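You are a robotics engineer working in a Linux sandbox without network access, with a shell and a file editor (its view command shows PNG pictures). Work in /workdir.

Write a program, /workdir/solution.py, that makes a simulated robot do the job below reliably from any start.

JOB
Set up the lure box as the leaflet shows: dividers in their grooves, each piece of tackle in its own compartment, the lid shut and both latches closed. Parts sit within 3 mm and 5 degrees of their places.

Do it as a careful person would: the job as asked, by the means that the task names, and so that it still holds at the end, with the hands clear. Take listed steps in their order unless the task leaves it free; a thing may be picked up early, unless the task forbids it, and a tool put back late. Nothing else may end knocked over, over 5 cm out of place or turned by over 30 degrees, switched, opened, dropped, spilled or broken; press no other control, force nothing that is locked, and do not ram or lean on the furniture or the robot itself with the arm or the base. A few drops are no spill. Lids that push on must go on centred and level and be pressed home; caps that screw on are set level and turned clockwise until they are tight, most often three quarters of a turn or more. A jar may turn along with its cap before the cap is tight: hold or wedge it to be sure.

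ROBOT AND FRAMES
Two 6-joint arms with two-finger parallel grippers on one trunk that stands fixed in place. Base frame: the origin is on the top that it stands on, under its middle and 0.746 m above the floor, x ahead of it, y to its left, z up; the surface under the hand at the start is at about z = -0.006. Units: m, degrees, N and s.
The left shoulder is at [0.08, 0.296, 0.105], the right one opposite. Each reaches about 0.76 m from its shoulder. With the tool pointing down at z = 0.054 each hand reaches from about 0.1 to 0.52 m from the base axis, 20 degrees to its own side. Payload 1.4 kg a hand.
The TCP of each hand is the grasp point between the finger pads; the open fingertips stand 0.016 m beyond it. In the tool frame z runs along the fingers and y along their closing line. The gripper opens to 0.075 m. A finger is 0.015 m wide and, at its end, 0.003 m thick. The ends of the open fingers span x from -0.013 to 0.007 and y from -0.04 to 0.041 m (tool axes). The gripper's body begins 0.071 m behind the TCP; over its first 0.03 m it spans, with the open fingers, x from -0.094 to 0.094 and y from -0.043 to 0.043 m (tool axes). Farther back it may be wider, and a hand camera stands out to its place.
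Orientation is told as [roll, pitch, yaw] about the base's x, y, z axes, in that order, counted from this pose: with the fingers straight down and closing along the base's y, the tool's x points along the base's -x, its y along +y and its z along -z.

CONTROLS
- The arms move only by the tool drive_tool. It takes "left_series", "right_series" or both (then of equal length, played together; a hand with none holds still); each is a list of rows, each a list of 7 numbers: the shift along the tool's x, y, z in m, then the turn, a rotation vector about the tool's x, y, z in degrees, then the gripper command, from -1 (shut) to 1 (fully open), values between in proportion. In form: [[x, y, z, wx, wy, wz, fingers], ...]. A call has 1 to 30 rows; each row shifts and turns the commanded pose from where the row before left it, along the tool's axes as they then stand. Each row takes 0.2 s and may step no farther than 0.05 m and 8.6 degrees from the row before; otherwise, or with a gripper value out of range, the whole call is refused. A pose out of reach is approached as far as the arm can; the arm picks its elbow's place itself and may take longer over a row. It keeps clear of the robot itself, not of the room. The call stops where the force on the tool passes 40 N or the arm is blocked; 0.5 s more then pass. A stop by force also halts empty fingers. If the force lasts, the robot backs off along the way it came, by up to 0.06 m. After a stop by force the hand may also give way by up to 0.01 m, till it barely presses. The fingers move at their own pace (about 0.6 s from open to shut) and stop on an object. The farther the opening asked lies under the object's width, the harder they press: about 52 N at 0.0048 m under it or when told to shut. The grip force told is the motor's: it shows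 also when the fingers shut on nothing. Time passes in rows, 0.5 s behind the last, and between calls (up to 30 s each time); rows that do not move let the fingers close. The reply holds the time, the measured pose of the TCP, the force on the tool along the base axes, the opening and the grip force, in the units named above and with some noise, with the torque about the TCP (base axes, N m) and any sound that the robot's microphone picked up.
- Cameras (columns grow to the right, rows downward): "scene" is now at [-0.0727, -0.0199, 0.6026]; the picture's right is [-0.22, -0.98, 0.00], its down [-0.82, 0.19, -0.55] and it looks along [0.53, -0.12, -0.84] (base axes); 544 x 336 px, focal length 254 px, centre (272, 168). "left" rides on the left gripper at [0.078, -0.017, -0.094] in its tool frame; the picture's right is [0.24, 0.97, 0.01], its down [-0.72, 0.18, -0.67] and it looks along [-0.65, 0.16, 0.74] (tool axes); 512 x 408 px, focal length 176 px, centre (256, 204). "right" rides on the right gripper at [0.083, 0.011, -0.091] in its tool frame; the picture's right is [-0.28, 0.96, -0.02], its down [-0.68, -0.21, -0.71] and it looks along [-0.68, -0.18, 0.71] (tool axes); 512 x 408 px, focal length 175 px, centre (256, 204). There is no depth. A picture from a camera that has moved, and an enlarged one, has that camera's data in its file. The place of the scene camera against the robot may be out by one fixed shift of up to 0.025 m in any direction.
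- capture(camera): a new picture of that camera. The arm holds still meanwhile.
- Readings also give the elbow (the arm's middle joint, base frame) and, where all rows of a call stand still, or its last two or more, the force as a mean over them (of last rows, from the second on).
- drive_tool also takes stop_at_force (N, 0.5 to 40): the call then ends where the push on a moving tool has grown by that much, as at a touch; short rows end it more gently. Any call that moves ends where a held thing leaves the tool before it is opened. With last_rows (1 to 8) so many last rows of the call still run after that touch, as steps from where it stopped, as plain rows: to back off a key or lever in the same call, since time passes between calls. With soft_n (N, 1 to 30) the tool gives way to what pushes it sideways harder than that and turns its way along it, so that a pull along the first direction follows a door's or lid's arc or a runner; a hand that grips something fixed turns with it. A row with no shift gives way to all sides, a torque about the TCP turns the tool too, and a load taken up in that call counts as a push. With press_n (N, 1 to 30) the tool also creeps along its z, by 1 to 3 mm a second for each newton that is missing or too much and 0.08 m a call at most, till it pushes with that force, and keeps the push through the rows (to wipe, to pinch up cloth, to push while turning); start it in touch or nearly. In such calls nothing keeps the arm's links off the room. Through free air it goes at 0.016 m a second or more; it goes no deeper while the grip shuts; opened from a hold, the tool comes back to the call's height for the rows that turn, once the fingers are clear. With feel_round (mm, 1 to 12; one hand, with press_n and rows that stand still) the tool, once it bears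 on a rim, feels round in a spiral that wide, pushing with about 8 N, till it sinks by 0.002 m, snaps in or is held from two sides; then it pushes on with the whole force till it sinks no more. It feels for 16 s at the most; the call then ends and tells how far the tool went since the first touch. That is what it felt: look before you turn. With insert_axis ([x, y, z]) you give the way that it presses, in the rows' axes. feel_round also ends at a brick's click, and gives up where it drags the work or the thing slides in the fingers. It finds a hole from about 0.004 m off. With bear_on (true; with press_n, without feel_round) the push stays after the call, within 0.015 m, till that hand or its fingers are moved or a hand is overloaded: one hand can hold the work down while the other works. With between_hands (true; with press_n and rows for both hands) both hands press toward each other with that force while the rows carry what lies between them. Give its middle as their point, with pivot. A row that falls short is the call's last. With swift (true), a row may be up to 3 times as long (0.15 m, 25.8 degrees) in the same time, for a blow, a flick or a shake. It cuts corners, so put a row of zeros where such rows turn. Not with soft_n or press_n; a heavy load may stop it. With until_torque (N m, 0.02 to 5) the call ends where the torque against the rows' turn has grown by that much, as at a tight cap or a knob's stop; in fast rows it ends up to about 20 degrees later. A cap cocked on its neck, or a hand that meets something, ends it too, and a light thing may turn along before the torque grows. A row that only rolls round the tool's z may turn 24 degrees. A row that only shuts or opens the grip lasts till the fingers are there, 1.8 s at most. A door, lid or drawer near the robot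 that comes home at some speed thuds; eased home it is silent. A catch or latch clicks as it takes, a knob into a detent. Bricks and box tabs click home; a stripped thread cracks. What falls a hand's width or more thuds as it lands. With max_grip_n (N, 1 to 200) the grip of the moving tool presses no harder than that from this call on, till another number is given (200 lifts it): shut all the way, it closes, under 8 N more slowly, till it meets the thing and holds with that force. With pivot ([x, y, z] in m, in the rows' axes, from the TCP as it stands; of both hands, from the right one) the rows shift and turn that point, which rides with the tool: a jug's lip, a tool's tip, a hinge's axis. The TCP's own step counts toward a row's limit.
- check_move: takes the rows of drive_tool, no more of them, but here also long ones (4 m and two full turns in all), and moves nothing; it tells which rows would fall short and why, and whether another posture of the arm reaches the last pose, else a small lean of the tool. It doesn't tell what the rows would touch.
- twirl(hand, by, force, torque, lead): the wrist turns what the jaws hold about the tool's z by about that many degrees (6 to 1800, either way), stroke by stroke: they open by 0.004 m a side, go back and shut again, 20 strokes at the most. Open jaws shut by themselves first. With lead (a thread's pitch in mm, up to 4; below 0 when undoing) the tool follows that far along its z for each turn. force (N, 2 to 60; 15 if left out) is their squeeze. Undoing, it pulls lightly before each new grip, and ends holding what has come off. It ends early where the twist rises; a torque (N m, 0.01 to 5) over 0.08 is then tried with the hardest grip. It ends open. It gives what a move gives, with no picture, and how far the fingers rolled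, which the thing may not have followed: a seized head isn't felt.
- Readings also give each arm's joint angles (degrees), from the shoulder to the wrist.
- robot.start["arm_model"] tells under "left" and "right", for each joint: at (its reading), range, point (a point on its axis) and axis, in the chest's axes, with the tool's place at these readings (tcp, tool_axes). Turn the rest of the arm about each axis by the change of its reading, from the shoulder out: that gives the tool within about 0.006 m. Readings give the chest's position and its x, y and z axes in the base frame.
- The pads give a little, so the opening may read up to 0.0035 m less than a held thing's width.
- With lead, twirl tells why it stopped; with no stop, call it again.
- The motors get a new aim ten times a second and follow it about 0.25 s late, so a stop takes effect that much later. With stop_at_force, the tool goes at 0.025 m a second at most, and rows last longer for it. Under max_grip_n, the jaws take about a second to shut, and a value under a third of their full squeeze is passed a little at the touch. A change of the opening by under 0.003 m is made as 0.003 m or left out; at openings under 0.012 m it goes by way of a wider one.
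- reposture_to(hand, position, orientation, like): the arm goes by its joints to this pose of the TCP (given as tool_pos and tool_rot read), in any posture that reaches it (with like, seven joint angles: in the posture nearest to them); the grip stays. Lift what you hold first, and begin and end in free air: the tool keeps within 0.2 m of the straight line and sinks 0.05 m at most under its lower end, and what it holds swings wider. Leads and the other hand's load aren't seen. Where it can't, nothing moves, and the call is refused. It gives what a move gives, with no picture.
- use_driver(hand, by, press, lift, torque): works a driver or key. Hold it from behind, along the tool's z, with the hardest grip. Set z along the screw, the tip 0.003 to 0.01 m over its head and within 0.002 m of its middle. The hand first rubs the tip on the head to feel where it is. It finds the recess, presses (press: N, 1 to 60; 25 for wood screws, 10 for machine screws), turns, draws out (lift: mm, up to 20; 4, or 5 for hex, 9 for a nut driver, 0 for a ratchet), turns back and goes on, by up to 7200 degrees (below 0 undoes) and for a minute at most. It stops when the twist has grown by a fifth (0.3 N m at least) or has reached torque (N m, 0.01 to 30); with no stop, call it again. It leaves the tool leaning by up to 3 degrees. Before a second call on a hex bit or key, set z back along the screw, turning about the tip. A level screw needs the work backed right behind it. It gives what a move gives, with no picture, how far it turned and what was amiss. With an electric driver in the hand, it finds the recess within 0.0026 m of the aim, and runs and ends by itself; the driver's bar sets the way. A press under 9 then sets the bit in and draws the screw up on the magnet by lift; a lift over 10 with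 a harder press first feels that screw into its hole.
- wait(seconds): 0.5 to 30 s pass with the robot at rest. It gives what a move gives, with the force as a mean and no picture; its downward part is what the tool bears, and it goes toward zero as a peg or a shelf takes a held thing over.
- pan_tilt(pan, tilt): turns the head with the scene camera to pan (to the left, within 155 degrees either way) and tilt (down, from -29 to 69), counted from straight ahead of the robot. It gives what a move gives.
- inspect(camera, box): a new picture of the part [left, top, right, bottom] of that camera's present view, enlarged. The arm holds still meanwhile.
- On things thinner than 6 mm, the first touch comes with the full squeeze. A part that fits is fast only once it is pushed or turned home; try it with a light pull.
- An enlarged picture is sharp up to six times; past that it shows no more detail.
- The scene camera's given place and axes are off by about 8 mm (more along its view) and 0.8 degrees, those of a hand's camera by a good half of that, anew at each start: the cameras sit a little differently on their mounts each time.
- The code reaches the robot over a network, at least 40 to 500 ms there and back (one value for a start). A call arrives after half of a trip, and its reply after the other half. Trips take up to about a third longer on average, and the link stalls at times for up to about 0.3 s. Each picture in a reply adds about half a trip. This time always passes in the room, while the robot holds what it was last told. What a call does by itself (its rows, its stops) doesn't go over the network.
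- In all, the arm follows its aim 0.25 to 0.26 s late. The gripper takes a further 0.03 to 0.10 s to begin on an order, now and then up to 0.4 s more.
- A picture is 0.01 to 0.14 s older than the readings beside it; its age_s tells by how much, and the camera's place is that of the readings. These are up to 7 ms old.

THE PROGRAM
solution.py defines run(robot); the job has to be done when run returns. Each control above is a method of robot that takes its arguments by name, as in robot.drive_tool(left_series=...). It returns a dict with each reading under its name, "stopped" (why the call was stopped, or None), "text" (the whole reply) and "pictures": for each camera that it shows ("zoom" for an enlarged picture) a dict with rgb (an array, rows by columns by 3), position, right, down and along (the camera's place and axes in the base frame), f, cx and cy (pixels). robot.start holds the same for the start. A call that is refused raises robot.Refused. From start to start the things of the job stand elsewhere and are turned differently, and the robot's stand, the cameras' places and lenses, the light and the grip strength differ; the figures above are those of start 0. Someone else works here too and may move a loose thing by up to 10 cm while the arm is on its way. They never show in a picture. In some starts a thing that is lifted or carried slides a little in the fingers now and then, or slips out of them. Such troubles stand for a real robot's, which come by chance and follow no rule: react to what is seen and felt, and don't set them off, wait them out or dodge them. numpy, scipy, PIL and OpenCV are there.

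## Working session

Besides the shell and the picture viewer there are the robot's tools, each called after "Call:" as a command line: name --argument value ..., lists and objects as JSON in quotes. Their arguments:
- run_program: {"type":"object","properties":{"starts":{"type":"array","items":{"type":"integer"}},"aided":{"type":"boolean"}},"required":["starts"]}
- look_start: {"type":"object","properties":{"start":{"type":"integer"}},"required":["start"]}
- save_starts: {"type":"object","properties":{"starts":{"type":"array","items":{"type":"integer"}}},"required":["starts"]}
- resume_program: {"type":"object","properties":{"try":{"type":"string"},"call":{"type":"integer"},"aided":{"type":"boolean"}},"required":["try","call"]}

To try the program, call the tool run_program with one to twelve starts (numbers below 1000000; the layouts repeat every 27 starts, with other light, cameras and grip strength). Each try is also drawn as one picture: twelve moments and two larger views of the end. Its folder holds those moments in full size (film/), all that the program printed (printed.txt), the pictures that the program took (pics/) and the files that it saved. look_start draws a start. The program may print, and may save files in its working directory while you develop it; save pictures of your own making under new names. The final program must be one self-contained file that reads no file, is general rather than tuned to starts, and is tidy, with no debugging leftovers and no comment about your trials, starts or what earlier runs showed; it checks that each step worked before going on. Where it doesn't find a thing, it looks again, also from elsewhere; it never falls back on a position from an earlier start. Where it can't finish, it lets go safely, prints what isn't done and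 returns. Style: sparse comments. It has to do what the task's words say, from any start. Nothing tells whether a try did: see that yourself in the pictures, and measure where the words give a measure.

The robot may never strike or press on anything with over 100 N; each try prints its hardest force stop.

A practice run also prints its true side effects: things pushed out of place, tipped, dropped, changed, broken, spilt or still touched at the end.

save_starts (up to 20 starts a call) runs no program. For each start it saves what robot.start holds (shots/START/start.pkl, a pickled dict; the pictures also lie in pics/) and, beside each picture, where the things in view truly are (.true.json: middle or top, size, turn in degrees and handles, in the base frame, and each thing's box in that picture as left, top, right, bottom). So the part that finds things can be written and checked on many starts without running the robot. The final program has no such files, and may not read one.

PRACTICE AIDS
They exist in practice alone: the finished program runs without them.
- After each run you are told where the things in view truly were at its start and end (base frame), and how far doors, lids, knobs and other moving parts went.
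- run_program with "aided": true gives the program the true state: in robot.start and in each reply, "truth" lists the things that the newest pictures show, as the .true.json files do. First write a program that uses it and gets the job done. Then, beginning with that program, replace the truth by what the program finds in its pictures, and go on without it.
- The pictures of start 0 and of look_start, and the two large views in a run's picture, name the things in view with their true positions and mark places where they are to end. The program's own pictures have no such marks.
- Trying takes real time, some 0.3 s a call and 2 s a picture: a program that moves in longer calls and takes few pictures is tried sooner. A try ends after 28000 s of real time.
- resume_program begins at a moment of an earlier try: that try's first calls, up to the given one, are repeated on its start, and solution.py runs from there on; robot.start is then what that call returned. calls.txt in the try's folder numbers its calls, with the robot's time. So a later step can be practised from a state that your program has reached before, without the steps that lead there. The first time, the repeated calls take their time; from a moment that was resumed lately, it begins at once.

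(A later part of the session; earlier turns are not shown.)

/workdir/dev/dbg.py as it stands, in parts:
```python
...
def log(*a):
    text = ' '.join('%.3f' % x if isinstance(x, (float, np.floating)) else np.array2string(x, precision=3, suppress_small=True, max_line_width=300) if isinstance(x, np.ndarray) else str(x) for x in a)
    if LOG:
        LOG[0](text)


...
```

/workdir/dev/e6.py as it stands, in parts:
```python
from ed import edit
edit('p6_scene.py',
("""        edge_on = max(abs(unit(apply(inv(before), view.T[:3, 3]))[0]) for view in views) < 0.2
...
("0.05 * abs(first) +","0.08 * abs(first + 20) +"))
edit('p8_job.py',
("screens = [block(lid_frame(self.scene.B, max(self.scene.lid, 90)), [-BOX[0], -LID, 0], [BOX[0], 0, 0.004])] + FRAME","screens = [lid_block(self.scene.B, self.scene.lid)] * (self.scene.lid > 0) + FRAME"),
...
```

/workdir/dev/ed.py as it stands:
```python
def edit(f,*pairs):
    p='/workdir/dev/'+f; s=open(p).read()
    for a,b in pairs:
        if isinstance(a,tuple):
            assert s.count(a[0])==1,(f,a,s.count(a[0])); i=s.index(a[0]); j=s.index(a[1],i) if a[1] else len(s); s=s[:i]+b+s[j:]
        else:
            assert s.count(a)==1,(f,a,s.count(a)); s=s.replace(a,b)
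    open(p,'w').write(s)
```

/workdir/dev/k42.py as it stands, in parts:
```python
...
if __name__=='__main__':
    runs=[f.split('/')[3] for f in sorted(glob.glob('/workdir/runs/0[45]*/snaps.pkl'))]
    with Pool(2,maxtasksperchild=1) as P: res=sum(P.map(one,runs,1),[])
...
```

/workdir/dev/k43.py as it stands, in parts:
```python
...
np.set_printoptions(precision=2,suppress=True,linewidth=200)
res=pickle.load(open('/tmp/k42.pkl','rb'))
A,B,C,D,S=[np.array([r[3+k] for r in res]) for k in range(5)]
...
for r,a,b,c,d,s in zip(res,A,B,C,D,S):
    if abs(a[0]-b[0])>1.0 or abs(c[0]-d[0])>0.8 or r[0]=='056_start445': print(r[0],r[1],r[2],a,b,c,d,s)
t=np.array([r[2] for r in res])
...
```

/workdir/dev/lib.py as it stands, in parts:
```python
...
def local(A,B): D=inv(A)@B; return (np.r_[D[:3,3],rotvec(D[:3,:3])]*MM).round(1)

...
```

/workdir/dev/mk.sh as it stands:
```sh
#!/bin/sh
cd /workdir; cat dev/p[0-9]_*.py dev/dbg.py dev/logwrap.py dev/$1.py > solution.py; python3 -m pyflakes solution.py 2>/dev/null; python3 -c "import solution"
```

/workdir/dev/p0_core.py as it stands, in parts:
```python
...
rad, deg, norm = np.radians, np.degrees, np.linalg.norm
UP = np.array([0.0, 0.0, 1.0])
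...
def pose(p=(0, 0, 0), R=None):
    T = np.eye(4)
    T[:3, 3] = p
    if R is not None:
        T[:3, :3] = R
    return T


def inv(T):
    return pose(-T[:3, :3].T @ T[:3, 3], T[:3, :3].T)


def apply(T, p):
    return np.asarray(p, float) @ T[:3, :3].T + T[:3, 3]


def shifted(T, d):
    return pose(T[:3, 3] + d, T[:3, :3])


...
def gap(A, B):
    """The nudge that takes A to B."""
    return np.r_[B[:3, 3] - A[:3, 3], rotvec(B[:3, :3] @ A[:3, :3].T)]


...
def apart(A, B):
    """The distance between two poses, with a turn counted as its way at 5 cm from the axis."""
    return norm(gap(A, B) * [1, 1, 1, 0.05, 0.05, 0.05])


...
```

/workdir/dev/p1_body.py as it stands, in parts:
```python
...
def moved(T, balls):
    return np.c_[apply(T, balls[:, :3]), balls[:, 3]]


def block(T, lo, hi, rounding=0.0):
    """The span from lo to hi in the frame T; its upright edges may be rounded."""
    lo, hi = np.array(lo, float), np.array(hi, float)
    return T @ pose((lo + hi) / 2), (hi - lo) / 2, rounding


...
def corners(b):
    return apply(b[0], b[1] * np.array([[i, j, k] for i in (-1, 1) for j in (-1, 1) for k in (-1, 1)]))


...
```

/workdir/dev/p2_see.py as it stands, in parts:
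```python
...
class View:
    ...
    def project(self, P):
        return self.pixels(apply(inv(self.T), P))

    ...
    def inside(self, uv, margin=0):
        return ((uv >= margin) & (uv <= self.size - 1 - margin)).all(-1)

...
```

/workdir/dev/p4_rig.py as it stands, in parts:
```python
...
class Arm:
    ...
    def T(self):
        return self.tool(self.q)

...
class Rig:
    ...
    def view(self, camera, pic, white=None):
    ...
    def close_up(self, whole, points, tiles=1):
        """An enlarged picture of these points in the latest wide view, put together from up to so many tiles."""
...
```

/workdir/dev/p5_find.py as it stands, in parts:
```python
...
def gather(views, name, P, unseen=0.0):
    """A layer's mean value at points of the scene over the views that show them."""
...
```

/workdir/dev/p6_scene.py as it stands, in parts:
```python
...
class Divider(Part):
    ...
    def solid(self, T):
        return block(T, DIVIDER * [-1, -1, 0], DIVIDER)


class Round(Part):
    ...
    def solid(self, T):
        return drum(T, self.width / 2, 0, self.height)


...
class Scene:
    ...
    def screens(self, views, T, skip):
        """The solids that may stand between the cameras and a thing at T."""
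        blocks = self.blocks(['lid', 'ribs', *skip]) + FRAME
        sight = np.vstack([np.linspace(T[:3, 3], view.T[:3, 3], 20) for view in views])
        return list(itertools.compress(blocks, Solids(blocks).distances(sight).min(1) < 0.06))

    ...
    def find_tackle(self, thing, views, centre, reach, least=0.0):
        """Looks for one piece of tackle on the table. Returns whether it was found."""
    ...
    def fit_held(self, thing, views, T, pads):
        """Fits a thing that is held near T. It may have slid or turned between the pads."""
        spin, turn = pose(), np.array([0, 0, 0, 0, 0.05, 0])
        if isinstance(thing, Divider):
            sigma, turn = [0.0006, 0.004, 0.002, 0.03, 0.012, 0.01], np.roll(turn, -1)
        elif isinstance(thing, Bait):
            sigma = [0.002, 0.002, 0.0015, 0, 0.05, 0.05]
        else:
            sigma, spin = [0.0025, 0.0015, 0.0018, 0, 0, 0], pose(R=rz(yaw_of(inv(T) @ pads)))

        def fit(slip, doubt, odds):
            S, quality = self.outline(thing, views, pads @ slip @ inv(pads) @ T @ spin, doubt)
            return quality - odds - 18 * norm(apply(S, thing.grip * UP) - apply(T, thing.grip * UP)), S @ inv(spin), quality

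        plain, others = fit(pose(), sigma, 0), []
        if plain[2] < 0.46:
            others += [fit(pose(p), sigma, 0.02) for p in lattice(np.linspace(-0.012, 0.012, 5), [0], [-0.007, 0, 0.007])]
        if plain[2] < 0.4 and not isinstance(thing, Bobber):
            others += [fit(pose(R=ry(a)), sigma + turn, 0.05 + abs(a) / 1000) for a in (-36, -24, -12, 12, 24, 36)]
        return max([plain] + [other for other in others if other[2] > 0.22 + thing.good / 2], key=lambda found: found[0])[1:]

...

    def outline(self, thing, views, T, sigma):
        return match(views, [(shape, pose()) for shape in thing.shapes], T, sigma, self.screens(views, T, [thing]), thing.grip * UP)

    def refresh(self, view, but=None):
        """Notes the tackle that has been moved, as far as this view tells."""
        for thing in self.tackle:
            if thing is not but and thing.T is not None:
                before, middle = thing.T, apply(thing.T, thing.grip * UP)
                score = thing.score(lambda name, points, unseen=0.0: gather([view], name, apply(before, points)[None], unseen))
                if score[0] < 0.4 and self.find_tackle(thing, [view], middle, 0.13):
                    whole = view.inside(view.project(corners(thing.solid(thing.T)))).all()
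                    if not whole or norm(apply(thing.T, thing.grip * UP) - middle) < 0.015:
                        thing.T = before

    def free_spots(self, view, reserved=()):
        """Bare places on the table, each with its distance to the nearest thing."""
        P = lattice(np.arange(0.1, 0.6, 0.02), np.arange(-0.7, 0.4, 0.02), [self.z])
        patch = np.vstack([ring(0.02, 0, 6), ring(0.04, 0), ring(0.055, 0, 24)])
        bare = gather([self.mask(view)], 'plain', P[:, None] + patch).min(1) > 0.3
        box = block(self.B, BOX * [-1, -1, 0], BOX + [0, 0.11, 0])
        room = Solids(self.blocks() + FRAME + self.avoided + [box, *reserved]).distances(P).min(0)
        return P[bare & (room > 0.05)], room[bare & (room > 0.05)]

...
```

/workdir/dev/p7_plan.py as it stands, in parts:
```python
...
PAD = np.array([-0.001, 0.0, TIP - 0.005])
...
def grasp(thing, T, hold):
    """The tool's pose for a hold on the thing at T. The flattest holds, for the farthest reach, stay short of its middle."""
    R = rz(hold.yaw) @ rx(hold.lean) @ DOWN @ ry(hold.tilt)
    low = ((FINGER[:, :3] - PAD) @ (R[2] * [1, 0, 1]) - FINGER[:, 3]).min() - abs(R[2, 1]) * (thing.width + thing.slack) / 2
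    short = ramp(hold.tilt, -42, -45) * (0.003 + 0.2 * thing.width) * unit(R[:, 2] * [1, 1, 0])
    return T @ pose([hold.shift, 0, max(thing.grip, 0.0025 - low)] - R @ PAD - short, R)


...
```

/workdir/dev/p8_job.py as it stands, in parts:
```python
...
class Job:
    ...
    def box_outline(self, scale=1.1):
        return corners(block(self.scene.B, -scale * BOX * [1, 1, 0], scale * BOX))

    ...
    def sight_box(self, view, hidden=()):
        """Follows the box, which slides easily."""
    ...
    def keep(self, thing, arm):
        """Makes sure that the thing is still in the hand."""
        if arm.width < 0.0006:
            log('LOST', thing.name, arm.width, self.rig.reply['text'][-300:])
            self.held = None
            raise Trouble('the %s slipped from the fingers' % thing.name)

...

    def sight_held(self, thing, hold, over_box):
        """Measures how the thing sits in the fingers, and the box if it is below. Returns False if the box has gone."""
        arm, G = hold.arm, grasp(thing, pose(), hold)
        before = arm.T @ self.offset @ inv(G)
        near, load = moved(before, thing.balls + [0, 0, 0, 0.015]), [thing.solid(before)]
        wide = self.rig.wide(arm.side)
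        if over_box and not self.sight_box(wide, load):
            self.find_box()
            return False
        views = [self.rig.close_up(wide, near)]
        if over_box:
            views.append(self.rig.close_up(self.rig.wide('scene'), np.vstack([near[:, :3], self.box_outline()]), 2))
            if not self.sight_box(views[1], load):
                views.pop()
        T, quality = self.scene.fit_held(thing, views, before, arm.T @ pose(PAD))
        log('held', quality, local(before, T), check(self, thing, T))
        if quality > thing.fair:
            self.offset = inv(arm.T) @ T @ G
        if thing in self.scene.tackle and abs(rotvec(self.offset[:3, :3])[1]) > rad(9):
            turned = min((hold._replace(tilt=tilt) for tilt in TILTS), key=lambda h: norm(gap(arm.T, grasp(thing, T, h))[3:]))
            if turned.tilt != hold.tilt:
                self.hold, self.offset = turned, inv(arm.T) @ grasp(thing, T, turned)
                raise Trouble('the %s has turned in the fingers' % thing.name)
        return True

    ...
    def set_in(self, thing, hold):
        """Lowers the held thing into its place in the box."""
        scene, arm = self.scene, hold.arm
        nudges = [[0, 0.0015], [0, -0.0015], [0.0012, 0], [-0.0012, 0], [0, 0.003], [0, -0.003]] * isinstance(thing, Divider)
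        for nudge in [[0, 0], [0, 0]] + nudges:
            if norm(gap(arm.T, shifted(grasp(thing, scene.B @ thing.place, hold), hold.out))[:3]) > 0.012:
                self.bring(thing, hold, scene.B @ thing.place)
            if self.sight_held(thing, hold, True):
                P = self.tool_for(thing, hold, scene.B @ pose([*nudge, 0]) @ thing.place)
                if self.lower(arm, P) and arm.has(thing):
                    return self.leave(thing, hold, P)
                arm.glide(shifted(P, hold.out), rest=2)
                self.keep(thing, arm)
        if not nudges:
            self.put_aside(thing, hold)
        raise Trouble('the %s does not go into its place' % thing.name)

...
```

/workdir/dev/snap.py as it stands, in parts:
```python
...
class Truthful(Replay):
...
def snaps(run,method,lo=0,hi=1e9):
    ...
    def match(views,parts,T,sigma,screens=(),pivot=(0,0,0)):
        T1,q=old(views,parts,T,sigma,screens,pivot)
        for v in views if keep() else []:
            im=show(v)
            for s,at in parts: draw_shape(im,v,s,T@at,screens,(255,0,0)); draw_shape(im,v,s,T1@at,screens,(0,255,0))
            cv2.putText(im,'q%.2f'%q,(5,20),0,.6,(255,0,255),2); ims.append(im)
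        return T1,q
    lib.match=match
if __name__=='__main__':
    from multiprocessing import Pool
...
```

```bash
cd /workdir && cat > /tmp/e.py <<'E'
import sys; sys.path.insert(0,'/workdir/dev')
from ed import edit
edit('p6_scene.py',
("""        spin, turn = pose(), np.array([0, 0, 0, 0, 0.05, 0])
        if isinstance(thing, Divider):
            sigma, turn = [0.0006, 0.004, 0.002, 0.03, 0.012, 0.01], np.roll(turn, -1)
""","""        spin, turn, fingers = pose(), np.array([0, 0, 0, 0, 0.05, 0]), []
        if isinstance(thing, Divider):
            sigma, turn = [0.0006, 0.0025, 0.0025, 0.025, 0.012, 0.01], np.roll(turn, -1)
            # Its near end shows in front of the fingers.
            views[0].hidden[:], fingers = 0, [block(pads @ pose(-PAD), [-0.008, -0.03, -0.09], [0.01, 0.03, 0.019])]
"""),
("pads @ slip @ inv(pads) @ T @ spin, doubt)","pads @ slip @ inv(pads) @ T @ spin, doubt, fingers)"),
(("    def outline(self","    def refresh"),'''    def outline(self, thing, views, T, sigma, screens=()):
        parts = [(shape, pose()) for shape in thing.shapes]
        return match(views, parts, T, sigma, [*self.screens(views, T, [thing]), *screens], thing.grip * UP)

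'''),
(("    def refresh(self","    def free_spots"),'''    def refresh(self, view, but=None):
        """Notes the tackle that has been moved, as far as this view tells."""
        def score(thing):
            return thing.score(lambda name, points, unseen=0.0: gather([view], name, apply(thing.T, points)[None], unseen))[0]

        for thing in self.tackle:
            if thing is not but and thing.T is not None and score(thing) < 0.4:
                before, middle = thing.T, apply(thing.T, thing.grip * UP)
                if self.find_tackle(thing, [view], middle, 0.13):
                    whole = view.inside(view.project(corners(thing.solid(thing.T)))).all()
                    log('refresh', thing.name, whole, score(thing), norm(apply(thing.T, thing.grip * UP) - middle))
                    if not whole or score(thing) < 0.33 or norm(apply(thing.T, thing.grip * UP) - middle) < 0.015:
                        thing.T = before

'''))
edit('p8_job.py',
(("        scene, arm = self.scene, hold.arm\n        nudges","            if norm(gap(arm.T, shifted(grasp(thing, scene.B @ thing.place, hold), hold.out))"),
'''        scene, arm, gripped = self.scene, hold.arm, self.offset
        nudges = [[0.0012 * s * (not y), y * s] for y in (0.002, 0, 0.004, 0.0065) for s in (1, -1)] * isinstance(thing, Divider)
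        for nudge in [[0, 0], [0, 0]] + nudges:
'''),
("""                self.keep(thing, arm)
        if not nudges:""","""                self.keep(thing, arm)
                self.offset = gripped if nudges and apart(gripped, self.offset) < 0.01 else self.offset
        if not nudges:"""))
E
python3 /tmp/e.py; grep -n "def apart" -A4 dev/p0_core.py; grep -n "^PAD\|PAD =" dev/p*.py; grep -n "def round_score" -A32 dev/p5_find.py
cat > dev/k44.py <<'E'
from snap import *
from multiprocessing import Pool
def one(run):
    out=[]
    try:
      for i,job,(th,hold,ob) in snaps(run,'sight_held',0,460):
        if not isinstance(th,Divider) or not ob: continue
        arm,G=hold.arm,grasp(th,pose(),hold); before=arm.T@inv(G) if run=='056_start445' else arm.T@job.offset@inv(G)
        try:
            near,load=moved(before, th.balls + [0, 0, 0, 0.015]),[th.solid(before)]
            wide=job.rig.wide(arm.side)
            if not job.sight_box(wide,load): continue
            v=job.rig.close_up(wide,near)
            w=job.rig.wide('scene'); R=job.rig.robot
            n=0
            while R.L[R.i+1+n][1]=='inspect': n+=1
            s=job.rig.close_up(w, np.vstack([near[:, :3], job.box_outline()]), 2 if n>1 else 1)
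            ok=job.sight_box(s,load)
        except Exception as e:
            continue
        pads=arm.T@pose(PAD); sc=job.scene
        A,qa=sc.fit_held(th,[v],before,pads)
        C,qc=sc.fit_held(th,[v,s],before,pads) if ok else (A,-1)
        out.append((run,i,hold.tilt,*[np.r_[local(before,X)[[1,2,3]],q] for X,q in((A,qa),(C,qc))]))
        if len(out)>8: break
    except Exception as e: print(run,repr(e)[:80])
    return out
if __name__=='__main__':
    np.set_printoptions(precision=2,suppress=True,linewidth=200)
    runs=[f.split('/')[3] for f in sorted(glob.glob('/workdir/runs/0[45]*/snaps.pkl'))]
    with Pool(2,maxtasksperchild=1) as P: res=sum(P.map(one,runs,1),[])
    old=pickle.load(open('/tmp/k42.pkl','rb')); E=[]
    for r,o in zip(res,old):
        assert r[:2]==o[:2]
        if o[7][3]>0.3 and abs(o[6][0])<12: E.append([r[2],*(r[3]-o[6])[:2],*(r[4]-o[6])[:2]])
        if abs(r[4][0]-o[6][0])>0.8 or r[0]=='056_start445': print(r[:3],r[3],r[4],o[6],o[7])
    E=np.array(E)
    for lo,hi in((-60,-29),(-29,-11),(-11,60)):
        m=(E[:,0]>lo)&(E[:,0]<=hi); print(lo,hi,E[m,1:].mean(0),E[m,1:].std(0))
E
cd dev; timeout 570 python3 k44.py
```

```text
83:def apart(A, B):
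84-    """The distance between two poses, with a turn counted as its way at 5 cm from the axis."""
85-    return norm(gap(A, B) * [1, 1, 1, 0.05, 0.05, 0.05])
86-
87-
dev/p7_plan.py:5:PAD = np.array([-0.001, 0.0, TIP - 0.005])
189:def round_score(colour, radius, z):
190-    def score(read):
191-        inside = np.vstack([ring(0.8 * radius, z), ring(0.4 * radius, z, 5)])
192-        around_it = ring(1.5 * radius + 0.004, z, 16)
193-        return (read(colour, inside, 0.3).mean(1) - 3 * read(colour, around_it).mean(1) -
194-                0.4 * (1 - read('pale', ring(radius + 0.028, 0.01), 0.8).mean(1)))
195-    return score
196-
197-
198-def bait_score(colour):
199-    def score(read):
200-        flanks = np.vstack([lattice([-0.02, -0.007, 0.007, 0.02], [-0.02, 0.02], [0.009]), lattice([-0.041, 0.041], [0], [0.009])])
201-        bare = 0.4 * (1 - read('pale', flanks * [1.4, 1.7, 1], 0.8).mean(1))
202-        if colour != 'white':
203-            body = np.vstack([lattice(np.linspace(-0.028, 0.028, 9), [0], [0.01]), lattice([-0.012, 0, 0.012], [-0.006, 0.006], [0.01])])
204-            return read(colour, body, 0.3).mean(1) - 1.5 * read(colour, flanks).mean(1) - bare
205-        head = read('red', lattice([-0.026, -0.021], [-0.004, 0, 0.004], [0.01]), 0.2).mean(1)
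206-        along = np.linspace(-0.011, 0.021, 5)
207-        body, sides = lattice(along, [-0.002, 0.002], [0.012]), lattice(along, [-0.013, 0.013], [0.006])
208-        relief = np.clip(read('light', body) - read('light', sides), -0.3, 0.3).mean(1)
209-        return head * (0.3 + 0.4 * read('pale', body, 0.5).mean(1) + 1.5 * relief) - 3 * read('red', np.vstack([flanks, sides, body[4:]])).mean(1) - bare
210-    return score
('056_start445', 89, 0) [-0.8   0.2  -1.2   0.74] [-0.8   0.2  -1.2   0.74] [-0.8   0.1  -1.3   0.74] [-0. -0.  0.  0.]
('056_start445', 117, 10) [-1.7  -0.1  -0.7   0.74] [-1.7  -0.1  -0.7   0.74] [-1.7   0.   -0.7   0.74] [-0. -0.  0.  0.]
('056_start445', 146, 20) [-2.    0.1  -0.1   0.68] [-2.    0.1  -0.1   0.68] [-2.    0.   -0.1   0.68] [-0. -0.  0.  0.]
('056_start445', 174, -51) [ 1.4   0.8  -0.2   0.54] [ 1.4   0.8  -0.2   0.54] [-5.1   2.3  -1.    0.58] [-0. -0.  0.  0.]
('056_start445', 219, -30) [ 2.4   2.8  -0.4   0.53] [ 2.4   2.8  -0.4   0.53] [ 2.9   2.1  -0.8   0.53] [-0. -0.  0.  0.]
('056_start445', 232, -30) [ 2.1   2.5  -0.7   0.56] [ 2.1   2.5  -0.7   0.56] [ 2.5   1.9  -1.1   0.57] [-0. -0.  0.  0.]
('056_start445', 245, -30) [ 1.    3.5  -1.7   0.54] [ 1.    3.5  -1.7   0.54] [6.3  0.3  0.6  0.55] [-0. -0.  0.  0.]
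('056_start445', 257, -30) [4.7  1.5  0.2  0.54] [4.7  1.5  0.2  0.54] [ 5.4   0.7  -0.2   0.54] [-0. -0.  0.  0.]
('056_start445', 269, -30) [ 3.4   2.4  -0.5   0.54] [ 3.4   2.4  -0.5   0.54] [ 5.2   1.   -0.4   0.54] [-0. -0.  0.  0.]
-60 -29 [ 0.8  -0.81  0.01 -0.  ] [1.21 0.92 0.04 0.04]
-29 -11 [ 0.13 -0.53 -0.    0.05] [0.54 0.88 0.06 0.06]
-11 60 [-0.03 -0.43  0.03  0.03] [0.46 1.23 0.09 0.12]
```

```bash
cd /workdir && sh dev/mk.sh r10
```

```text
(no output)
```

Call:
run_program --starts '[445,447,433,453,454,455,456,457,458,459]'

```text
start 445: the program ran to its end; ended at 1340 s after 773 calls; force stops 0; side effects: none; picture: runs/057_start445/film.png
truly, at the start (base frame, m): lure box middle [0.283, -0.579, 0.016], turned -93.0 degrees; divider middle [0.07, -0.755, 0.019], turned -113.0 degrees; divider middle [0.056, -0.786, 0.019], turned -113.0 degrees; divider middle [0.043, -0.817, 0.019], turned -113.0 degrees; divider middle [0.029, -0.848, 0.019], turned -113.0 degrees; divider middle [0.016, -0.88, 0.019], turned -113.0 degrees; divider middle [0.002, -0.911, 0.019], turned -113.0 degrees; round bobber middle [0.411, -0.738, 0.011], turned -3.0 degrees; split shot tub middle [0.333, -0.807, 0.008], turned 66.0 degrees; round bobber middle [0.166, -0.743, 0.011], turned 80.0 degrees; leader spool middle [0.229, -0.808, 0.003], turned -5.0 degrees; small crankbait middle [0.307, -0.39, 0.003], turned -166.0 degrees; small crankbait middle [0.102, -0.489, 0.003], turned 41.0 degrees; small crankbait middle [0.225, -0.251, 0.003], turned 117.0 degrees; lure lower shell middle [0.268, 0.277, 0.018], turned -96.0 degrees; treble hook middle [0.291, 0.459, 0.003], turned -102.0 degrees
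truly, at the end (base frame, m): lure box middle [0.283, -0.579, 0.016], turned -92.0 degrees; divider middle [0.247, -0.49, 0.017], turned 88.0 degrees; divider middle [0.246, -0.534, 0.017], turned 88.0 degrees; divider middle [0.329, -0.536, 0.017], turned -92.0 degrees; divider middle [0.327, -0.624, 0.017], turned -92.0 degrees; round bobber middle [0.249, -0.466, 0.015], turned -79.0 degrees; split shot tub middle [0.247, -0.512, 0.012], turned 34.0 degrees; small crankbait middle [0.328, -0.493, 0.007], turned -91.0 degrees; small crankbait middle [0.325, -0.58, 0.007], turned -92.0 degrees; lure lower shell middle [0.268, 0.277, 0.018], turned -96.0 degrees; treble hook middle [0.291, 0.459, 0.003], turned -102.0 degrees; lead weight middle [0.314, 0.082, 0.005], turned -96.0 degrees; lead weight middle [0.339, 0.075, 0.005], turned -64.0 degrees; leaflet middle [0.68, 0.237, 0.137], turned -96.0 degrees; brass rattle middle [0.267, 0.081, 0.005], turned -96.0 degrees; treble hook middle [0.296, 0.517, 0.003], turned -97.0 degrees
truly, parts that move: left lure box latch turns from 0 (shut) to 70 (open) degrees: 70 at the start, -0 to 70 on the way, -0 at the end; lure box lid turns from 0 (shut) to 130 (open) degrees: 130 at the start, -0 to 130 on the way, -0 at the end; right lure box latch turns from 0 (shut) to 70 (open) degrees: 70 at the start, -0 to 70 on the way, -0 at the end
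END 1743 177 432

start 447: the program ran to its end; ended at 1368 s after 746 calls; force stops 0; side effects: none; picture: runs/057_start447/film.png
truly, at the start (base frame, m): lure box middle [0.332, -0.118, 0.018], turned -38.0 degrees; divider middle [0.422, -0.283, 0.021], turned -31.0 degrees; divider middle [0.451, -0.3, 0.021], turned -31.0 degrees; divider middle [0.48, -0.318, 0.021], turned -31.0 degrees; divider middle [0.509, -0.336, 0.021], turned -31.0 degrees; divider middle [0.538, -0.353, 0.021], turned -31.0 degrees; divider middle [0.567, -0.371, 0.021], turned -31.0 degrees; round bobber middle [0.223, -0.231, 0.013], turned -156.0 degrees; split shot tub middle [0.127, 0.075, 0.01], turned -57.0 degrees; round bobber middle [0.147, -0.239, 0.013], turned -139.0 degrees; swivel tub middle [0.537, -0.235, 0.01], turned -10.0 degrees; leader spool middle [0.427, -0.527, 0.005], turned 37.0 degrees; small crankbait middle [0.361, 0.073, 0.005], turned 115.0 degrees; small crankbait middle [0.175, 0.166, 0.005], turned -122.0 degrees; small crankbait middle [0.091, -0.15, 0.005], turned -87.0 degrees; right lure box latch middle [0.329, -0.245, 0.024], turned to 70.0 degrees (shut 0.0, open 70.0)
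truly, at the end (base frame, m): lure box middle [0.327, -0.106, 0.018], turned -38.0 degrees; divider middle [0.269, -0.109, 0.019], turned -38.0 degrees; divider middle [0.234, -0.083, 0.019], turned -38.0 degrees; divider middle [0.304, -0.137, 0.019], turned -38.0 degrees; divider middle [0.32, -0.044, 0.019], turned -38.0 degrees; divider middle [0.339, -0.163, 0.019], turned 142.0 degrees; divider middle [0.39, -0.097, 0.019], turned -38.0 degrees; round bobber middle [0.216, -0.069, 0.017], turned -15.0 degrees; split shot tub middle [0.253, -0.097, 0.014], turned 175.0 degrees; round bobber middle [0.285, -0.124, 0.017], turned 18.0 degrees; swivel tub middle [0.322, -0.15, 0.014], turned -47.0 degrees; leader spool middle [0.375, -0.19, 0.009], turned 44.0 degrees; small crankbait middle [0.284, -0.019, 0.009], turned -38.0 degrees; small crankbait middle [0.353, -0.073, 0.009], turned -38.0 degrees; small crankbait middle [0.423, -0.127, 0.009], turned -37.0 degrees
truly, parts that move: right lure box latch turns from 0 (shut) to 70 (open) degrees: 70 at the start, -0 to 70 on the way, -0 at the end; lure box lid turns from 0 (shut) to 130 (open) degrees: 130 at the start, 92.4 to 130 on the way, 92.4 at the end; left lure box latch turns from 0 (shut) to 70 (open) degrees: 70 at the start, -0 to 70 on the way, -0 at the end
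END 1829 210 418

start 433: the program ran to its end; ended at 1907 s after 946 calls; force stops 0; side effects: none; picture: runs/057_start433/film.png
truly, at the start (base frame, m): lure box middle [0.252, -0.142, 0.021], turned -126.0 degrees; divider middle [0.252, -0.363, 0.024], turned -29.0 degrees; divider middle [0.282, -0.379, 0.024], turned -29.0 degrees; divider middle [0.312, -0.395, 0.024], turned -29.0 degrees; divider middle [0.342, -0.412, 0.024], turned -29.0 degrees; divider middle [0.372, -0.428, 0.024], turned -29.0 degrees; divider middle [0.401, -0.444, 0.024], turned -29.0 degrees; round bobber middle [0.617, -0.323, 0.015], turned 142.0 degrees; split shot tub middle [0.052, 0.067, 0.012], turned -121.0 degrees; round bobber middle [0.452, -0.283, 0.015], turned -40.0 degrees; swivel tub middle [0.547, -0.48, 0.012], turned -49.0 degrees; leader spool middle [0.641, -0.27, 0.007], turned 162.0 degrees; small crankbait middle [0.253, 0.104, 0.007], turned -136.0 degrees; small crankbait middle [0.32, 0.086, 0.007], turned -124.0 degrees; small crankbait middle [0.266, 0.22, 0.007], turned -37.0 degrees; divider block middle [0.326, -0.403, 0.007], turned -29.0 degrees
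truly, at the end (base frame, m): lure box middle [0.296, -0.17, 0.021], turned -127.0 degrees; divider middle [0.266, -0.147, 0.022], turned 53.0 degrees; divider middle [0.359, -0.162, 0.022], turned -127.0 degrees; divider middle [0.306, -0.232, 0.022], turned -127.0 degrees; divider middle [0.239, -0.182, 0.022], turned 53.0 degrees; divider middle [0.319, -0.076, 0.022], turned 53.0 degrees; divider middle [0.292, -0.112, 0.022], turned 53.0 degrees; round bobber middle [0.331, -0.059, 0.019], turned 150.0 degrees; split shot tub middle [0.305, -0.094, 0.016], turned -38.0 degrees; round bobber middle [0.279, -0.128, 0.019], turned 132.0 degrees; swivel tub middle [0.253, -0.165, 0.016], turned 5.0 degrees; leader spool middle [0.212, -0.216, 0.011], turned -50.0 degrees; small crankbait middle [0.384, -0.126, 0.011], turned -127.0 degrees; small crankbait middle [0.329, -0.196, 0.011], turned -126.0 degrees; small crankbait middle [0.277, -0.267, 0.011], turned -127.0 degrees
truly, parts that move: left lure box latch turns from 0 (shut) to 70 (open) degrees: 70 at the start, -0 to 70 on the way, -0 at the end; right lure box latch turns from 0 (shut) to 70 (open) degrees: 70 at the start, -0 to 70 on the way, -0 at the end; lure box lid turns from 0 (shut) to 130 (open) degrees: 130 at the start, 11.5 to 130 on the way, 11.5 at the end
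END 2438 253 477

start 453: the program ran to its end; ended at 1142 s after 752 calls; force stops 0; side effects: none; picture: runs/057_start453/film.png
truly, at the start (base frame, m): lure box middle [0.294, -0.147, 0.015], turned -54.0 degrees; divider middle [0.252, -0.384, 0.018], turned -54.0 degrees; divider middle [0.272, -0.411, 0.018], turned -54.0 degrees; divider middle [0.292, -0.439, 0.018], turned -54.0 degrees; divider middle [0.312, -0.467, 0.018], turned -54.0 degrees; divider middle [0.331, -0.494, 0.018], turned -54.0 degrees; divider middle [0.351, -0.522, 0.018], turned -54.0 degrees; round bobber middle [0.441, -0.255, 0.009], turned 104.0 degrees; split shot tub middle [0.478, -0.527, 0.006], turned -98.0 degrees; round bobber middle [0.202, -0.338, 0.009], turned -139.0 degrees; swivel tub middle [0.468, -0.41, 0.006], turned 105.0 degrees; leader spool middle [0.146, -0.208, 0.001], turned 175.0 degrees; small crankbait middle [0.336, 0.04, 0.001], turned -35.0 degrees; small crankbait middle [0.146, 0.035, 0.001], turned -51.0 degrees; small crankbait middle [0.064, 0.126, 0.001], turned -43.0 degrees; divider block middle [0.301, -0.452, 0.001], turned -54.0 degrees
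truly, at the end (base frame, m): lure box middle [0.293, -0.148, 0.015], turned -53.0 degrees; divider middle [0.302, -0.086, 0.016], turned -53.0 degrees; divider middle [0.236, -0.136, 0.016], turned 127.0 degrees; divider middle [0.288, -0.207, 0.016], turned 127.0 degrees; divider middle [0.209, -0.101, 0.016], turned -53.0 degrees; divider middle [0.262, -0.171, 0.016], turned 127.0 degrees; divider middle [0.355, -0.156, 0.016], turned 127.0 degrees; round bobber middle [0.196, -0.082, 0.013], turned -83.0 degrees; split shot tub middle [0.221, -0.119, 0.01], turned -151.0 degrees; round bobber middle [0.249, -0.154, 0.013], turned 124.0 degrees; swivel tub middle [0.274, -0.188, 0.01], turned 52.0 degrees; leader spool middle [0.316, -0.242, 0.005], turned -162.0 degrees; small crankbait middle [0.273, -0.053, 0.005], turned -54.0 degrees; small crankbait middle [0.328, -0.123, 0.005], turned -52.0 degrees; small crankbait middle [0.381, -0.192, 0.005], turned -53.0 degrees
truly, parts that move: right lure box latch turns from 0 (shut) to 70 (open) degrees: 70 at the start, -0 to 70 on the way, -0 at the end; left lure box latch turns from 0 (shut) to 70 (open) degrees: 70 at the start, 0 to 70 on the way, -0 at the end; lure box lid turns from 0 (shut) to 130 (open) degrees: 130 at the start, 83.2 to 130 on the way, 83.2 at the end
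END 1529 168 417

start 454: the program ran to its end; ended at 1361 s after 840 calls; force stops 0; side effects: none; picture: runs/057_start454/film.png
truly, at the start (base frame, m): lure box middle [0.263, -0.281, 0.021], turned -178.0 degrees; divider middle [0.151, -0.514, 0.024], turned -95.0 degrees; divider middle [0.148, -0.548, 0.024], turned -95.0 degrees; divider middle [0.146, -0.582, 0.024], turned -95.0 degrees; divider middle [0.143, -0.616, 0.024], turned -95.0 degrees; divider middle [0.14, -0.65, 0.024], turned -95.0 degrees; divider middle [0.137, -0.684, 0.024], turned -95.0 degrees; round bobber middle [0.419, -0.395, 0.016], turned 93.0 degrees; split shot tub middle [0.459, -0.322, 0.013], turned -150.0 degrees; round bobber middle [0.359, -0.674, 0.016], turned -2.0 degrees; swivel tub middle [0.4, -0.456, 0.013], turned -127.0 degrees; leader spool middle [0.415, 0.024, 0.008], turned -170.0 degrees; small crankbait middle [0.308, -0.007, 0.008], turned -41.0 degrees; small crankbait middle [0.436, -0.133, 0.008], turned 79.0 degrees; small crankbait middle [0.225, -0.094, 0.008], turned -36.0 degrees; lead weight middle [0.369, 0.275, 0.01], turned -41.0 degrees
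truly, at the end (base frame, m): lure box middle [0.269, -0.283, 0.021], turned -180.0 degrees; divider middle [0.225, -0.329, 0.022], turned -180.0 degrees; divider middle [0.313, -0.328, 0.022], turned -179.0 degrees; divider middle [0.225, -0.245, 0.022], turned -180.0 degrees; divider middle [0.269, -0.245, 0.022], turned -180.0 degrees; divider middle [0.313, -0.244, 0.022], turned -180.0 degrees; divider middle [0.357, -0.244, 0.022], turned 0.0 degrees; round bobber middle [0.38, -0.244, 0.02], turned 138.0 degrees; split shot tub middle [0.334, -0.244, 0.017], turned -149.0 degrees; round bobber middle [0.292, -0.243, 0.02], turned -2.0 degrees; swivel tub middle [0.247, -0.245, 0.017], turned 173.0 degrees; leader spool middle [0.179, -0.245, 0.012], turned 129.0 degrees; small crankbait middle [0.355, -0.327, 0.012], turned -180.0 degrees; small crankbait middle [0.268, -0.327, 0.012], turned -180.0 degrees; small crankbait middle [0.18, -0.328, 0.012], turned -180.0 degrees; brass rattle middle [0.323, 0.32, 0.01], turned -66.0 degrees
truly, parts that move: lure box lid turns from 0 (shut) to 130 (open) degrees: 130 at the start, -0 to 130 on the way, -0 at the end; left lure box latch turns from 0 (shut) to 70 (open) degrees: 70 at the start, -0 to 70 on the way, -0 at the end; right lure box latch turns from 0 (shut) to 70 (open) degrees: 70 at the start, -0 to 70 on the way, -0 at the end
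END 1933 217 364

start 455: the program ran to its end; ended at 1116 s after 651 calls; force stops 0; side effects: none; picture: runs/057_start455/film.png
truly, at the start (base frame, m): lure box middle [0.368, -0.226, 0.015], turned -53.0 degrees; divider middle [0.408, -0.439, 0.018], turned -49.0 degrees; divider middle [0.43, -0.465, 0.018], turned -49.0 degrees; divider middle [0.452, -0.491, 0.018], turned -49.0 degrees; divider middle [0.474, -0.516, 0.018], turned -49.0 degrees; divider middle [0.497, -0.542, 0.018], turned -49.0 degrees; divider middle [0.519, -0.568, 0.018], turned -49.0 degrees; round bobber middle [0.536, -0.616, 0.01], turned 16.0 degrees; split shot tub middle [0.526, -0.396, 0.007], turned -146.0 degrees; round bobber middle [0.63, -0.493, 0.01], turned 139.0 degrees; swivel tub middle [0.584, -0.36, 0.007], turned 9.0 degrees; leader spool middle [0.208, -0.322, 0.002], turned -61.0 degrees; small crankbait middle [0.185, -0.125, 0.002], turned 159.0 degrees; small crankbait middle [0.222, -0.404, 0.002], turned -137.0 degrees; small crankbait middle [0.234, 0.023, 0.002], turned 130.0 degrees; right lure box latch middle [0.332, -0.348, 0.021], turned to 70.0 degrees (shut 0.0, open 70.0)
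truly, at the end (base frame, m): lure box middle [0.371, -0.224, 0.015], turned -53.0 degrees; divider middle [0.313, -0.211, 0.016], turned -53.0 degrees; divider middle [0.288, -0.176, 0.016], turned -53.0 degrees; divider middle [0.34, -0.247, 0.016], turned 127.0 degrees; divider middle [0.367, -0.282, 0.016], turned 127.0 degrees; divider middle [0.381, -0.162, 0.016], turned -53.0 degrees; divider middle [0.433, -0.232, 0.016], turned -53.0 degrees; round bobber middle [0.273, -0.159, 0.014], turned -171.0 degrees; split shot tub middle [0.301, -0.194, 0.011], turned 161.0 degrees; round bobber middle [0.326, -0.229, 0.014], turned 115.0 degrees; swivel tub middle [0.353, -0.264, 0.011], turned -44.0 degrees; leader spool middle [0.394, -0.316, 0.006], turned -68.0 degrees; small crankbait middle [0.352, -0.128, 0.006], turned -54.0 degrees; small crankbait middle [0.405, -0.198, 0.006], turned -54.0 degrees; small crankbait middle [0.457, -0.269, 0.006], turned -53.0 degrees
truly, parts that move: right lure box latch turns from 0 (shut) to 70 (open) degrees: 70 at the start, -0 to 70 on the way, -0 at the end; left lure box latch turns from 0 (shut) to 70 (open) degrees: 70 at the start, -0 to 70 on the way, -0 at the end; lure box lid turns from 0 (shut) to 130 (open) degrees: 130 at the start, 90.5 to 130 on the way, 90.5 at the end
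END 1441 125 418

start 456: the program ran to its end; ended at 1548 s after 745 calls; force stops 0; side effects: none; picture: runs/057_start456/film.png
truly, at the start (base frame, m): lure box middle [0.26, -0.105, 0.017], turned -34.0 degrees; divider middle [0.186, -0.335, 0.02], turned -36.0 degrees; divider middle [0.214, -0.354, 0.02], turned -36.0 degrees; divider middle [0.232, -0.384, 0.02], turned -35.0 degrees; divider middle [0.269, -0.394, 0.02], turned -36.0 degrees; divider middle [0.29, -0.421, 0.02], turned -37.0 degrees; divider middle [0.324, -0.434, 0.02], turned -36.0 degrees; round bobber middle [0.5, -0.366, 0.012], turned 22.0 degrees; split shot tub middle [0.029, -0.131, 0.009], turned 86.0 degrees; round bobber middle [0.464, -0.137, 0.012], turned 154.0 degrees; swivel tub middle [0.398, -0.327, 0.009], turned 63.0 degrees; leader spool middle [0.504, -0.25, 0.004], turned -100.0 degrees; small crankbait middle [0.191, 0.209, 0.004], turned 114.0 degrees; small crankbait middle [0.166, 0.109, 0.004], turned 63.0 degrees; small crankbait middle [0.155, -0.216, 0.004], turned -26.0 degrees; right lure box latch middle [0.265, -0.232, 0.023], turned to 70.0 degrees (shut 0.0, open 70.0)
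truly, at the end (base frame, m): lure box middle [0.263, -0.105, 0.017], turned -19.0 degrees; divider middle [0.319, -0.077, 0.018], turned -19.0 degrees; divider middle [0.208, -0.127, 0.018], turned 161.0 degrees; divider middle [0.292, -0.156, 0.018], turned 161.0 degrees; divider middle [0.236, -0.048, 0.018], turned -19.0 degrees; divider middle [0.25, -0.141, 0.018], turned -19.0 degrees; divider middle [0.167, -0.112, 0.018], turned 161.0 degrees; round bobber middle [0.146, -0.105, 0.016], turned -177.0 degrees; split shot tub middle [0.189, -0.12, 0.013], turned -83.0 degrees; round bobber middle [0.229, -0.134, 0.016], turned 106.0 degrees; swivel tub middle [0.27, -0.149, 0.013], turned 44.0 degrees; leader spool middle [0.334, -0.171, 0.008], turned -134.0 degrees; small crankbait middle [0.196, -0.036, 0.008], turned -19.0 degrees; small crankbait middle [0.276, -0.064, 0.008], turned -18.0 degrees; small crankbait middle [0.36, -0.093, 0.008], turned -19.0 degrees; pine post middle [-0.067, -0.89, 0.012], turned -128.0 degrees
truly, parts that move: right lure box latch turns from 0 (shut) to 70 (open) degrees: 70 at the start, -0 to 70 on the way, -0 at the end; lure box lid turns from 0 (shut) to 130 (open) degrees: 130 at the start, 94.3 to 130 on the way, 94.3 at the end; left lure box latch turns from 0 (shut) to 70 (open) degrees: 70 at the start, -0 to 70 on the way, -0 at the end
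END 2023 280 418

start 457: the program ran to its end; ended at 1173 s after 706 calls; force stops 0; side effects: none; picture: runs/057_start457/film.png
truly, at the start (base frame, m): lure box middle [0.231, -0.065, 0.013], turned -59.0 degrees; divider middle [0.294, -0.243, 0.016], turned -55.0 degrees; divider middle [0.314, -0.271, 0.016], turned -55.0 degrees; divider middle [0.333, -0.299, 0.016], turned -55.0 degrees; divider middle [0.352, -0.327, 0.016], turned -55.0 degrees; divider middle [0.372, -0.355, 0.016], turned -55.0 degrees; divider middle [0.391, -0.383, 0.016], turned -55.0 degrees; round bobber middle [0.417, -0.213, 0.008], turned 137.0 degrees; split shot tub middle [0.141, -0.229, 0.005], turned 97.0 degrees; round bobber middle [0.325, -0.522, 0.008], turned -18.0 degrees; swivel tub middle [0.076, -0.152, 0.005], turned -110.0 degrees; leader spool middle [0.509, -0.406, 0.0], turned 12.0 degrees; small crankbait middle [0.292, 0.168, 0.0], turned 89.0 degrees; small crankbait middle [0.225, 0.277, 0.0], turned 66.0 degrees; small crankbait middle [0.144, 0.144, 0.0], turned 16.0 degrees; divider block middle [0.342, -0.312, 0.0], turned -55.0 degrees
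truly, at the end (base frame, m): lure box middle [0.233, -0.064, 0.013], turned -58.0 degrees; divider middle [0.178, -0.047, 0.014], turned -58.0 degrees; divider middle [0.201, -0.084, 0.014], turned -58.0 degrees; divider middle [0.225, -0.122, 0.014], turned -58.0 degrees; divider middle [0.154, -0.01, 0.014], turned -58.0 degrees; divider middle [0.248, -0.003, 0.014], turned -58.0 degrees; divider middle [0.295, -0.077, 0.014], turned -58.0 degrees; round bobber middle [0.141, 0.01, 0.012], turned -101.0 degrees; split shot tub middle [0.166, -0.029, 0.009], turned -140.0 degrees; round bobber middle [0.188, -0.065, 0.012], turned 107.0 degrees; swivel tub middle [0.213, -0.103, 0.009], turned -32.0 degrees; leader spool middle [0.248, -0.159, 0.004], turned -46.0 degrees; small crankbait middle [0.224, 0.032, 0.004], turned -58.0 degrees; small crankbait middle [0.269, -0.042, 0.004], turned -59.0 degrees; small crankbait middle [0.316, -0.115, 0.004], turned -58.0 degrees; pine post middle [-0.07, -0.77, 0.008], turned -158.0 degrees
truly, parts that move: lure box lid turns from 0 (shut) to 130 (open) degrees: 130 at the start, -0 to 130 on the way, -0 at the end; right lure box latch turns from 0 (shut) to 70 (open) degrees: 70 at the start, -0 to 70 on the way, -0 at the end; left lure box latch turns from 0 (shut) to 70 (open) degrees: 70 at the start, -0 to 70 on the way, -0 at the end
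END 1508 192 418

start 458: the program ran to its end; ended at 1278 s after 742 calls; force stops 0; side effects: none; picture: runs/057_start458/film.png
truly, at the start (base frame, m): lure box middle [0.343, -0.163, 0.017], turned -60.0 degrees; divider middle [0.424, -0.383, 0.02], turned -67.0 degrees; divider middle [0.437, -0.414, 0.02], turned -67.0 degrees; divider middle [0.451, -0.446, 0.02], turned -67.0 degrees; divider middle [0.464, -0.477, 0.02], turned -67.0 degrees; divider middle [0.478, -0.508, 0.02], turned -67.0 degrees; divider middle [0.491, -0.539, 0.02], turned -67.0 degrees; round bobber middle [0.133, -0.371, 0.012], turned -126.0 degrees; split shot tub middle [0.52, -0.324, 0.009], turned -77.0 degrees; round bobber middle [0.629, -0.436, 0.012], turned 57.0 degrees; swivel tub middle [0.55, -0.401, 0.009], turned -74.0 degrees; leader spool middle [0.626, -0.526, 0.004], turned 5.0 degrees; small crankbait middle [0.148, 0.004, 0.004], turned -73.0 degrees; small crankbait middle [0.243, -0.306, 0.004], turned -139.0 degrees; small crankbait middle [0.277, 0.099, 0.004], turned 117.0 degrees; right lure box latch middle [0.292, -0.279, 0.023], turned to 70.0 degrees (shut 0.0, open 70.0)
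truly, at the end (base frame, m): lure box middle [0.343, -0.162, 0.017], turned -60.0 degrees; divider middle [0.31, -0.182, 0.018], turned -60.0 degrees; divider middle [0.287, -0.143, 0.018], turned -60.0 degrees; divider middle [0.265, -0.105, 0.018], turned -60.0 degrees; divider middle [0.332, -0.219, 0.018], turned -60.0 degrees; divider middle [0.359, -0.101, 0.018], turned -60.0 degrees; divider middle [0.404, -0.177, 0.018], turned -60.0 degrees; round bobber middle [0.254, -0.087, 0.016], turned -17.0 degrees; split shot tub middle [0.275, -0.124, 0.013], turned -137.0 degrees; round bobber middle [0.298, -0.164, 0.016], turned 177.0 degrees; swivel tub middle [0.32, -0.2, 0.013], turned -133.0 degrees; leader spool middle [0.354, -0.258, 0.008], turned 64.0 degrees; small crankbait middle [0.336, -0.065, 0.008], turned -59.0 degrees; small crankbait middle [0.38, -0.142, 0.008], turned -60.0 degrees; small crankbait middle [0.425, -0.217, 0.008], turned -60.0 degrees
truly, parts that move: right lure box latch turns from 0 (shut) to 70 (open) degrees: 70 at the start, 0 to 70 on the way, 0 at the end; lure box lid turns from 0 (shut) to 130 (open) degrees: 130 at the start, 81.8 to 130 on the way, 81.8 at the end; left lure box latch turns from 0 (shut) to 70 (open) degrees: 70 at the start, -0 to 70 on the way, -0 at the end
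END 1700 177 438

start 459: the program ran to its end; ended at 1250 s after 815 calls; force stops 0; side effects: none; picture: runs/057_start459/film.png
truly, at the start (base frame, m): lure box middle [0.359, -0.044, 0.022], turned 4.0 degrees; divider middle [0.463, -0.333, 0.025], turned -30.0 degrees; divider middle [0.492, -0.35, 0.025], turned -30.0 degrees; divider middle [0.522, -0.367, 0.025], turned -30.0 degrees; divider middle [0.551, -0.384, 0.025], turned -30.0 degrees; divider middle [0.581, -0.401, 0.025], turned -30.0 degrees; divider middle [0.621, -0.397, 0.025], turned -29.0 degrees; round bobber middle [0.33, -0.441, 0.017], turned -35.0 degrees; split shot tub middle [0.531, -0.217, 0.014], turned -176.0 degrees; round bobber middle [0.707, -0.245, 0.017], turned 85.0 degrees; swivel tub middle [0.627, -0.259, 0.014], turned 138.0 degrees; leader spool middle [0.226, -0.245, 0.009], turned -155.0 degrees; small crankbait middle [0.168, 0.064, 0.009], turned -3.0 degrees; small crankbait middle [0.096, 0.1, 0.009], turned -145.0 degrees; small crankbait middle [0.101, -0.046, 0.009], turned 1.0 degrees; lure box lid middle [0.347, 0.103, 0.111], turned to 130.0 degrees (shut 0.0, open 130.0)
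truly, at the end (base frame, m): lure box middle [0.358, -0.045, 0.022], turned 4.0 degrees; divider middle [0.316, -0.086, 0.023], turned 4.0 degrees; divider middle [0.272, -0.09, 0.023], turned -176.0 degrees; divider middle [0.36, -0.084, 0.023], turned -176.0 degrees; divider middle [0.404, -0.08, 0.023], turned 4.0 degrees; divider middle [0.311, -0.003, 0.023], turned 4.0 degrees; divider middle [0.398, 0.004, 0.023], turned 4.0 degrees; round bobber middle [0.251, -0.091, 0.021], turned -32.0 degrees; split shot tub middle [0.295, -0.088, 0.018], turned -171.0 degrees; round bobber middle [0.337, -0.084, 0.021], turned 157.0 degrees; swivel tub middle [0.382, -0.082, 0.018], turned 141.0 degrees; leader spool middle [0.449, -0.077, 0.013], turned 119.0 degrees; small crankbait middle [0.266, -0.008, 0.013], turned 4.0 degrees; small crankbait middle [0.354, -0.001, 0.013], turned 4.0 degrees; small crankbait middle [0.443, 0.004, 0.013], turned 4.0 degrees; lure box lid middle [0.357, -0.043, 0.047], turned to -0.0 degrees (shut 0.0, open 130.0)
truly, parts that move: lure box lid turns from 0 (shut) to 130 (open) degrees: 130 at the start, -0 to 130 on the way, -0 at the end; left lure box latch turns from 0 (shut) to 70 (open) degrees: 70 at the start, -0 to 70 on the way, -0 at the end; right lure box latch turns from 0 (shut) to 70 (open) degrees: 70 at the start, -0 to 70 on the way, -0 at the end
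END 1970 405 411
```

```bash
cd /workdir && cat dev/st.py; python3 dev/st.py 057 | cut -c1-260; ls runs/057_start433; grep -n "SLIDE\|after\|==\|TROUBLE" runs/057_start433/out.txt | cut -c1-200
```

```text
"""short digest of runs: per step the calls used and the troubles; at the end the true errors"""
import sys,re,glob
from lib import *
TARGET={'divider':GROOVES,'bobber':[(-.1105,-ROW),(-.022,-ROW)],'split shot tub':[(-.066,-ROW)],'swivel tub':[(.022,-ROW)],'spool':[(.0885,-ROW)],'crankbait':[(k*PITCH+.0015,ROW-.001) for k in(-2,0,2)]}
for d in sorted(sum((glob.glob('/workdir/runs/%s*'%a) for a in sys.argv[1:]),[])):
    run=d.split('/')[-1]; lines=open(d+'/out.txt').read().split('\n'); o=[]; last=None
    for l in lines:
        w=l.split(' ',3)
        if len(w)<4 or not w[0].isdigit(): continue
        if w[2]=='==':
            step=''.join(x[0] for x in w[3].replace('the ','').split()[-2:]); n0=int(w[0]); plans=0; shown=False
        e=None
        if w[2]=='plan':
            plans+=1
            if plans==4: e='many'
        if w[2] in('TROUBLE','FAILED','LOST','STOPPED','SLIDE','NO','SHORT','Traceback','HEARD','SLIP','NOTE'): e=(w[2][0] if w[2] in('TROUBLE','HEARD') else w[2])+':'+w[3].replace('the ','')[-30:]*(w[2] in('TROUBLE','HEARD','STOPPED','NOTE'))+w[3][:5]*(w[2]=='SLIDE')
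        if e and e!=last: o.append(('' if shown else '| %s@%s '%(step,w[0]))+e); shown=True
        elif e: o[-1]+='+'
        last=e or last
    print(run[4:].replace('start',''),lines[-2].split(' ')[0],' '.join(o)[:700])
433 943 | d4@284 T:der does not go into its place | d6@352 SLIDE:rack  T:rack is not where it was SLIDE:rack  | sl@877 H:thud | ll@900 H:click+
445 770 | d4@163 SLIDE:rack + | rb@281 SLIDE:box 8 T:red bobber is not where it was many | bb@656 SLIDE:box 9 | bb@672 SLIDE:rack  | sl@721 H:thud | ll@742 H:click+
447 743 | oc@467 SLIDE:box 8+ | sl@694 H:thud | ll@713 H:click+
453 749 | sl@687 H:thud | ll@719 H:click+
454 837 | d6@294 SLIDE:rack  | st@480 SLIDE:box 9 | wc@707 SLIDE:box 8 | bb@757 SLIDE:box 9 | sl@788 H:thud | ll@807 H:click+
455 648 | sl@597 H:thud | ll@618 H:click+
456 742 | d6@184 SLIDE:rack  | bb@590 SLIDE:box 7 | sl@691 H:thud | ll@713 H:click+
457 703 | sl@625 H:thud | ll@666 H:click+
458 739 | rb@300 T:red bobber is not where it was | sl@683 H:thud | ll@711 H:click+
459 812 | d5@183 SLIDE:rack  | yb@352 STOPPED:anded pose is now measured one T: not get hold of yellow bobber many | oc@584 T: crankbait is not where it was | bc@629 T:not get hold of blue crankbait | bb@728 SLIDE:rack  | ll@780 H:click+
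calls.txt
film
film.png
log.pkl
out.txt
pics
printed.txt
solution.py
1:0 0 == raise the arms
2:2 9 == find the box and the parts
38:78 168 == fit divider 1
58:107 225 == fit divider 2
78:133 282 == fit divider 3
96:159 337 == fit divider 4
163:284 585 TROUBLE the divider does not go into its place
176:300 604 == fit divider 5
199:344 686 == fit divider 6
202:352 700 SLIDE rack 9.150 [-12.1  21.9   0.    0.    0.    0. ] (10, 0, 0, 180) 9.768 []
216:354 714 TROUBLE the rack is not where it was
219:361 729 SLIDE rack 8.690 [-12.2  21.8   0.    0.    0.    0. ] (10, 0, 0, 180) 6.540 []
234:370 762 after [ 1.  -2.5 -0.3  0.   0.  -0.5]
259:396 819 == check the dividers
268:404 829 == stow the red bobber
299:466 948 == stow the split shot tub
344:550 1109 == stow the yellow bobber
394:630 1285 == stow the swivel tub
418:665 1351 == stow the leader spool
449:734 1475 == stow the orange crankbait
469:767 1535 == stow the blue crankbait
499:817 1621 == stow the white crankbait
520:856 1689 == put the box back
521:856 1689 == put the divider block back
522:856 1689 == check the filled box
539:872 1702 == put the box back
540:872 1702 == put the divider block back
541:872 1702 == shut the lid
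548:878 1744 == close the left latch
566:906 1814 == close the right latch
585:942 1898 == move the hands clear
```

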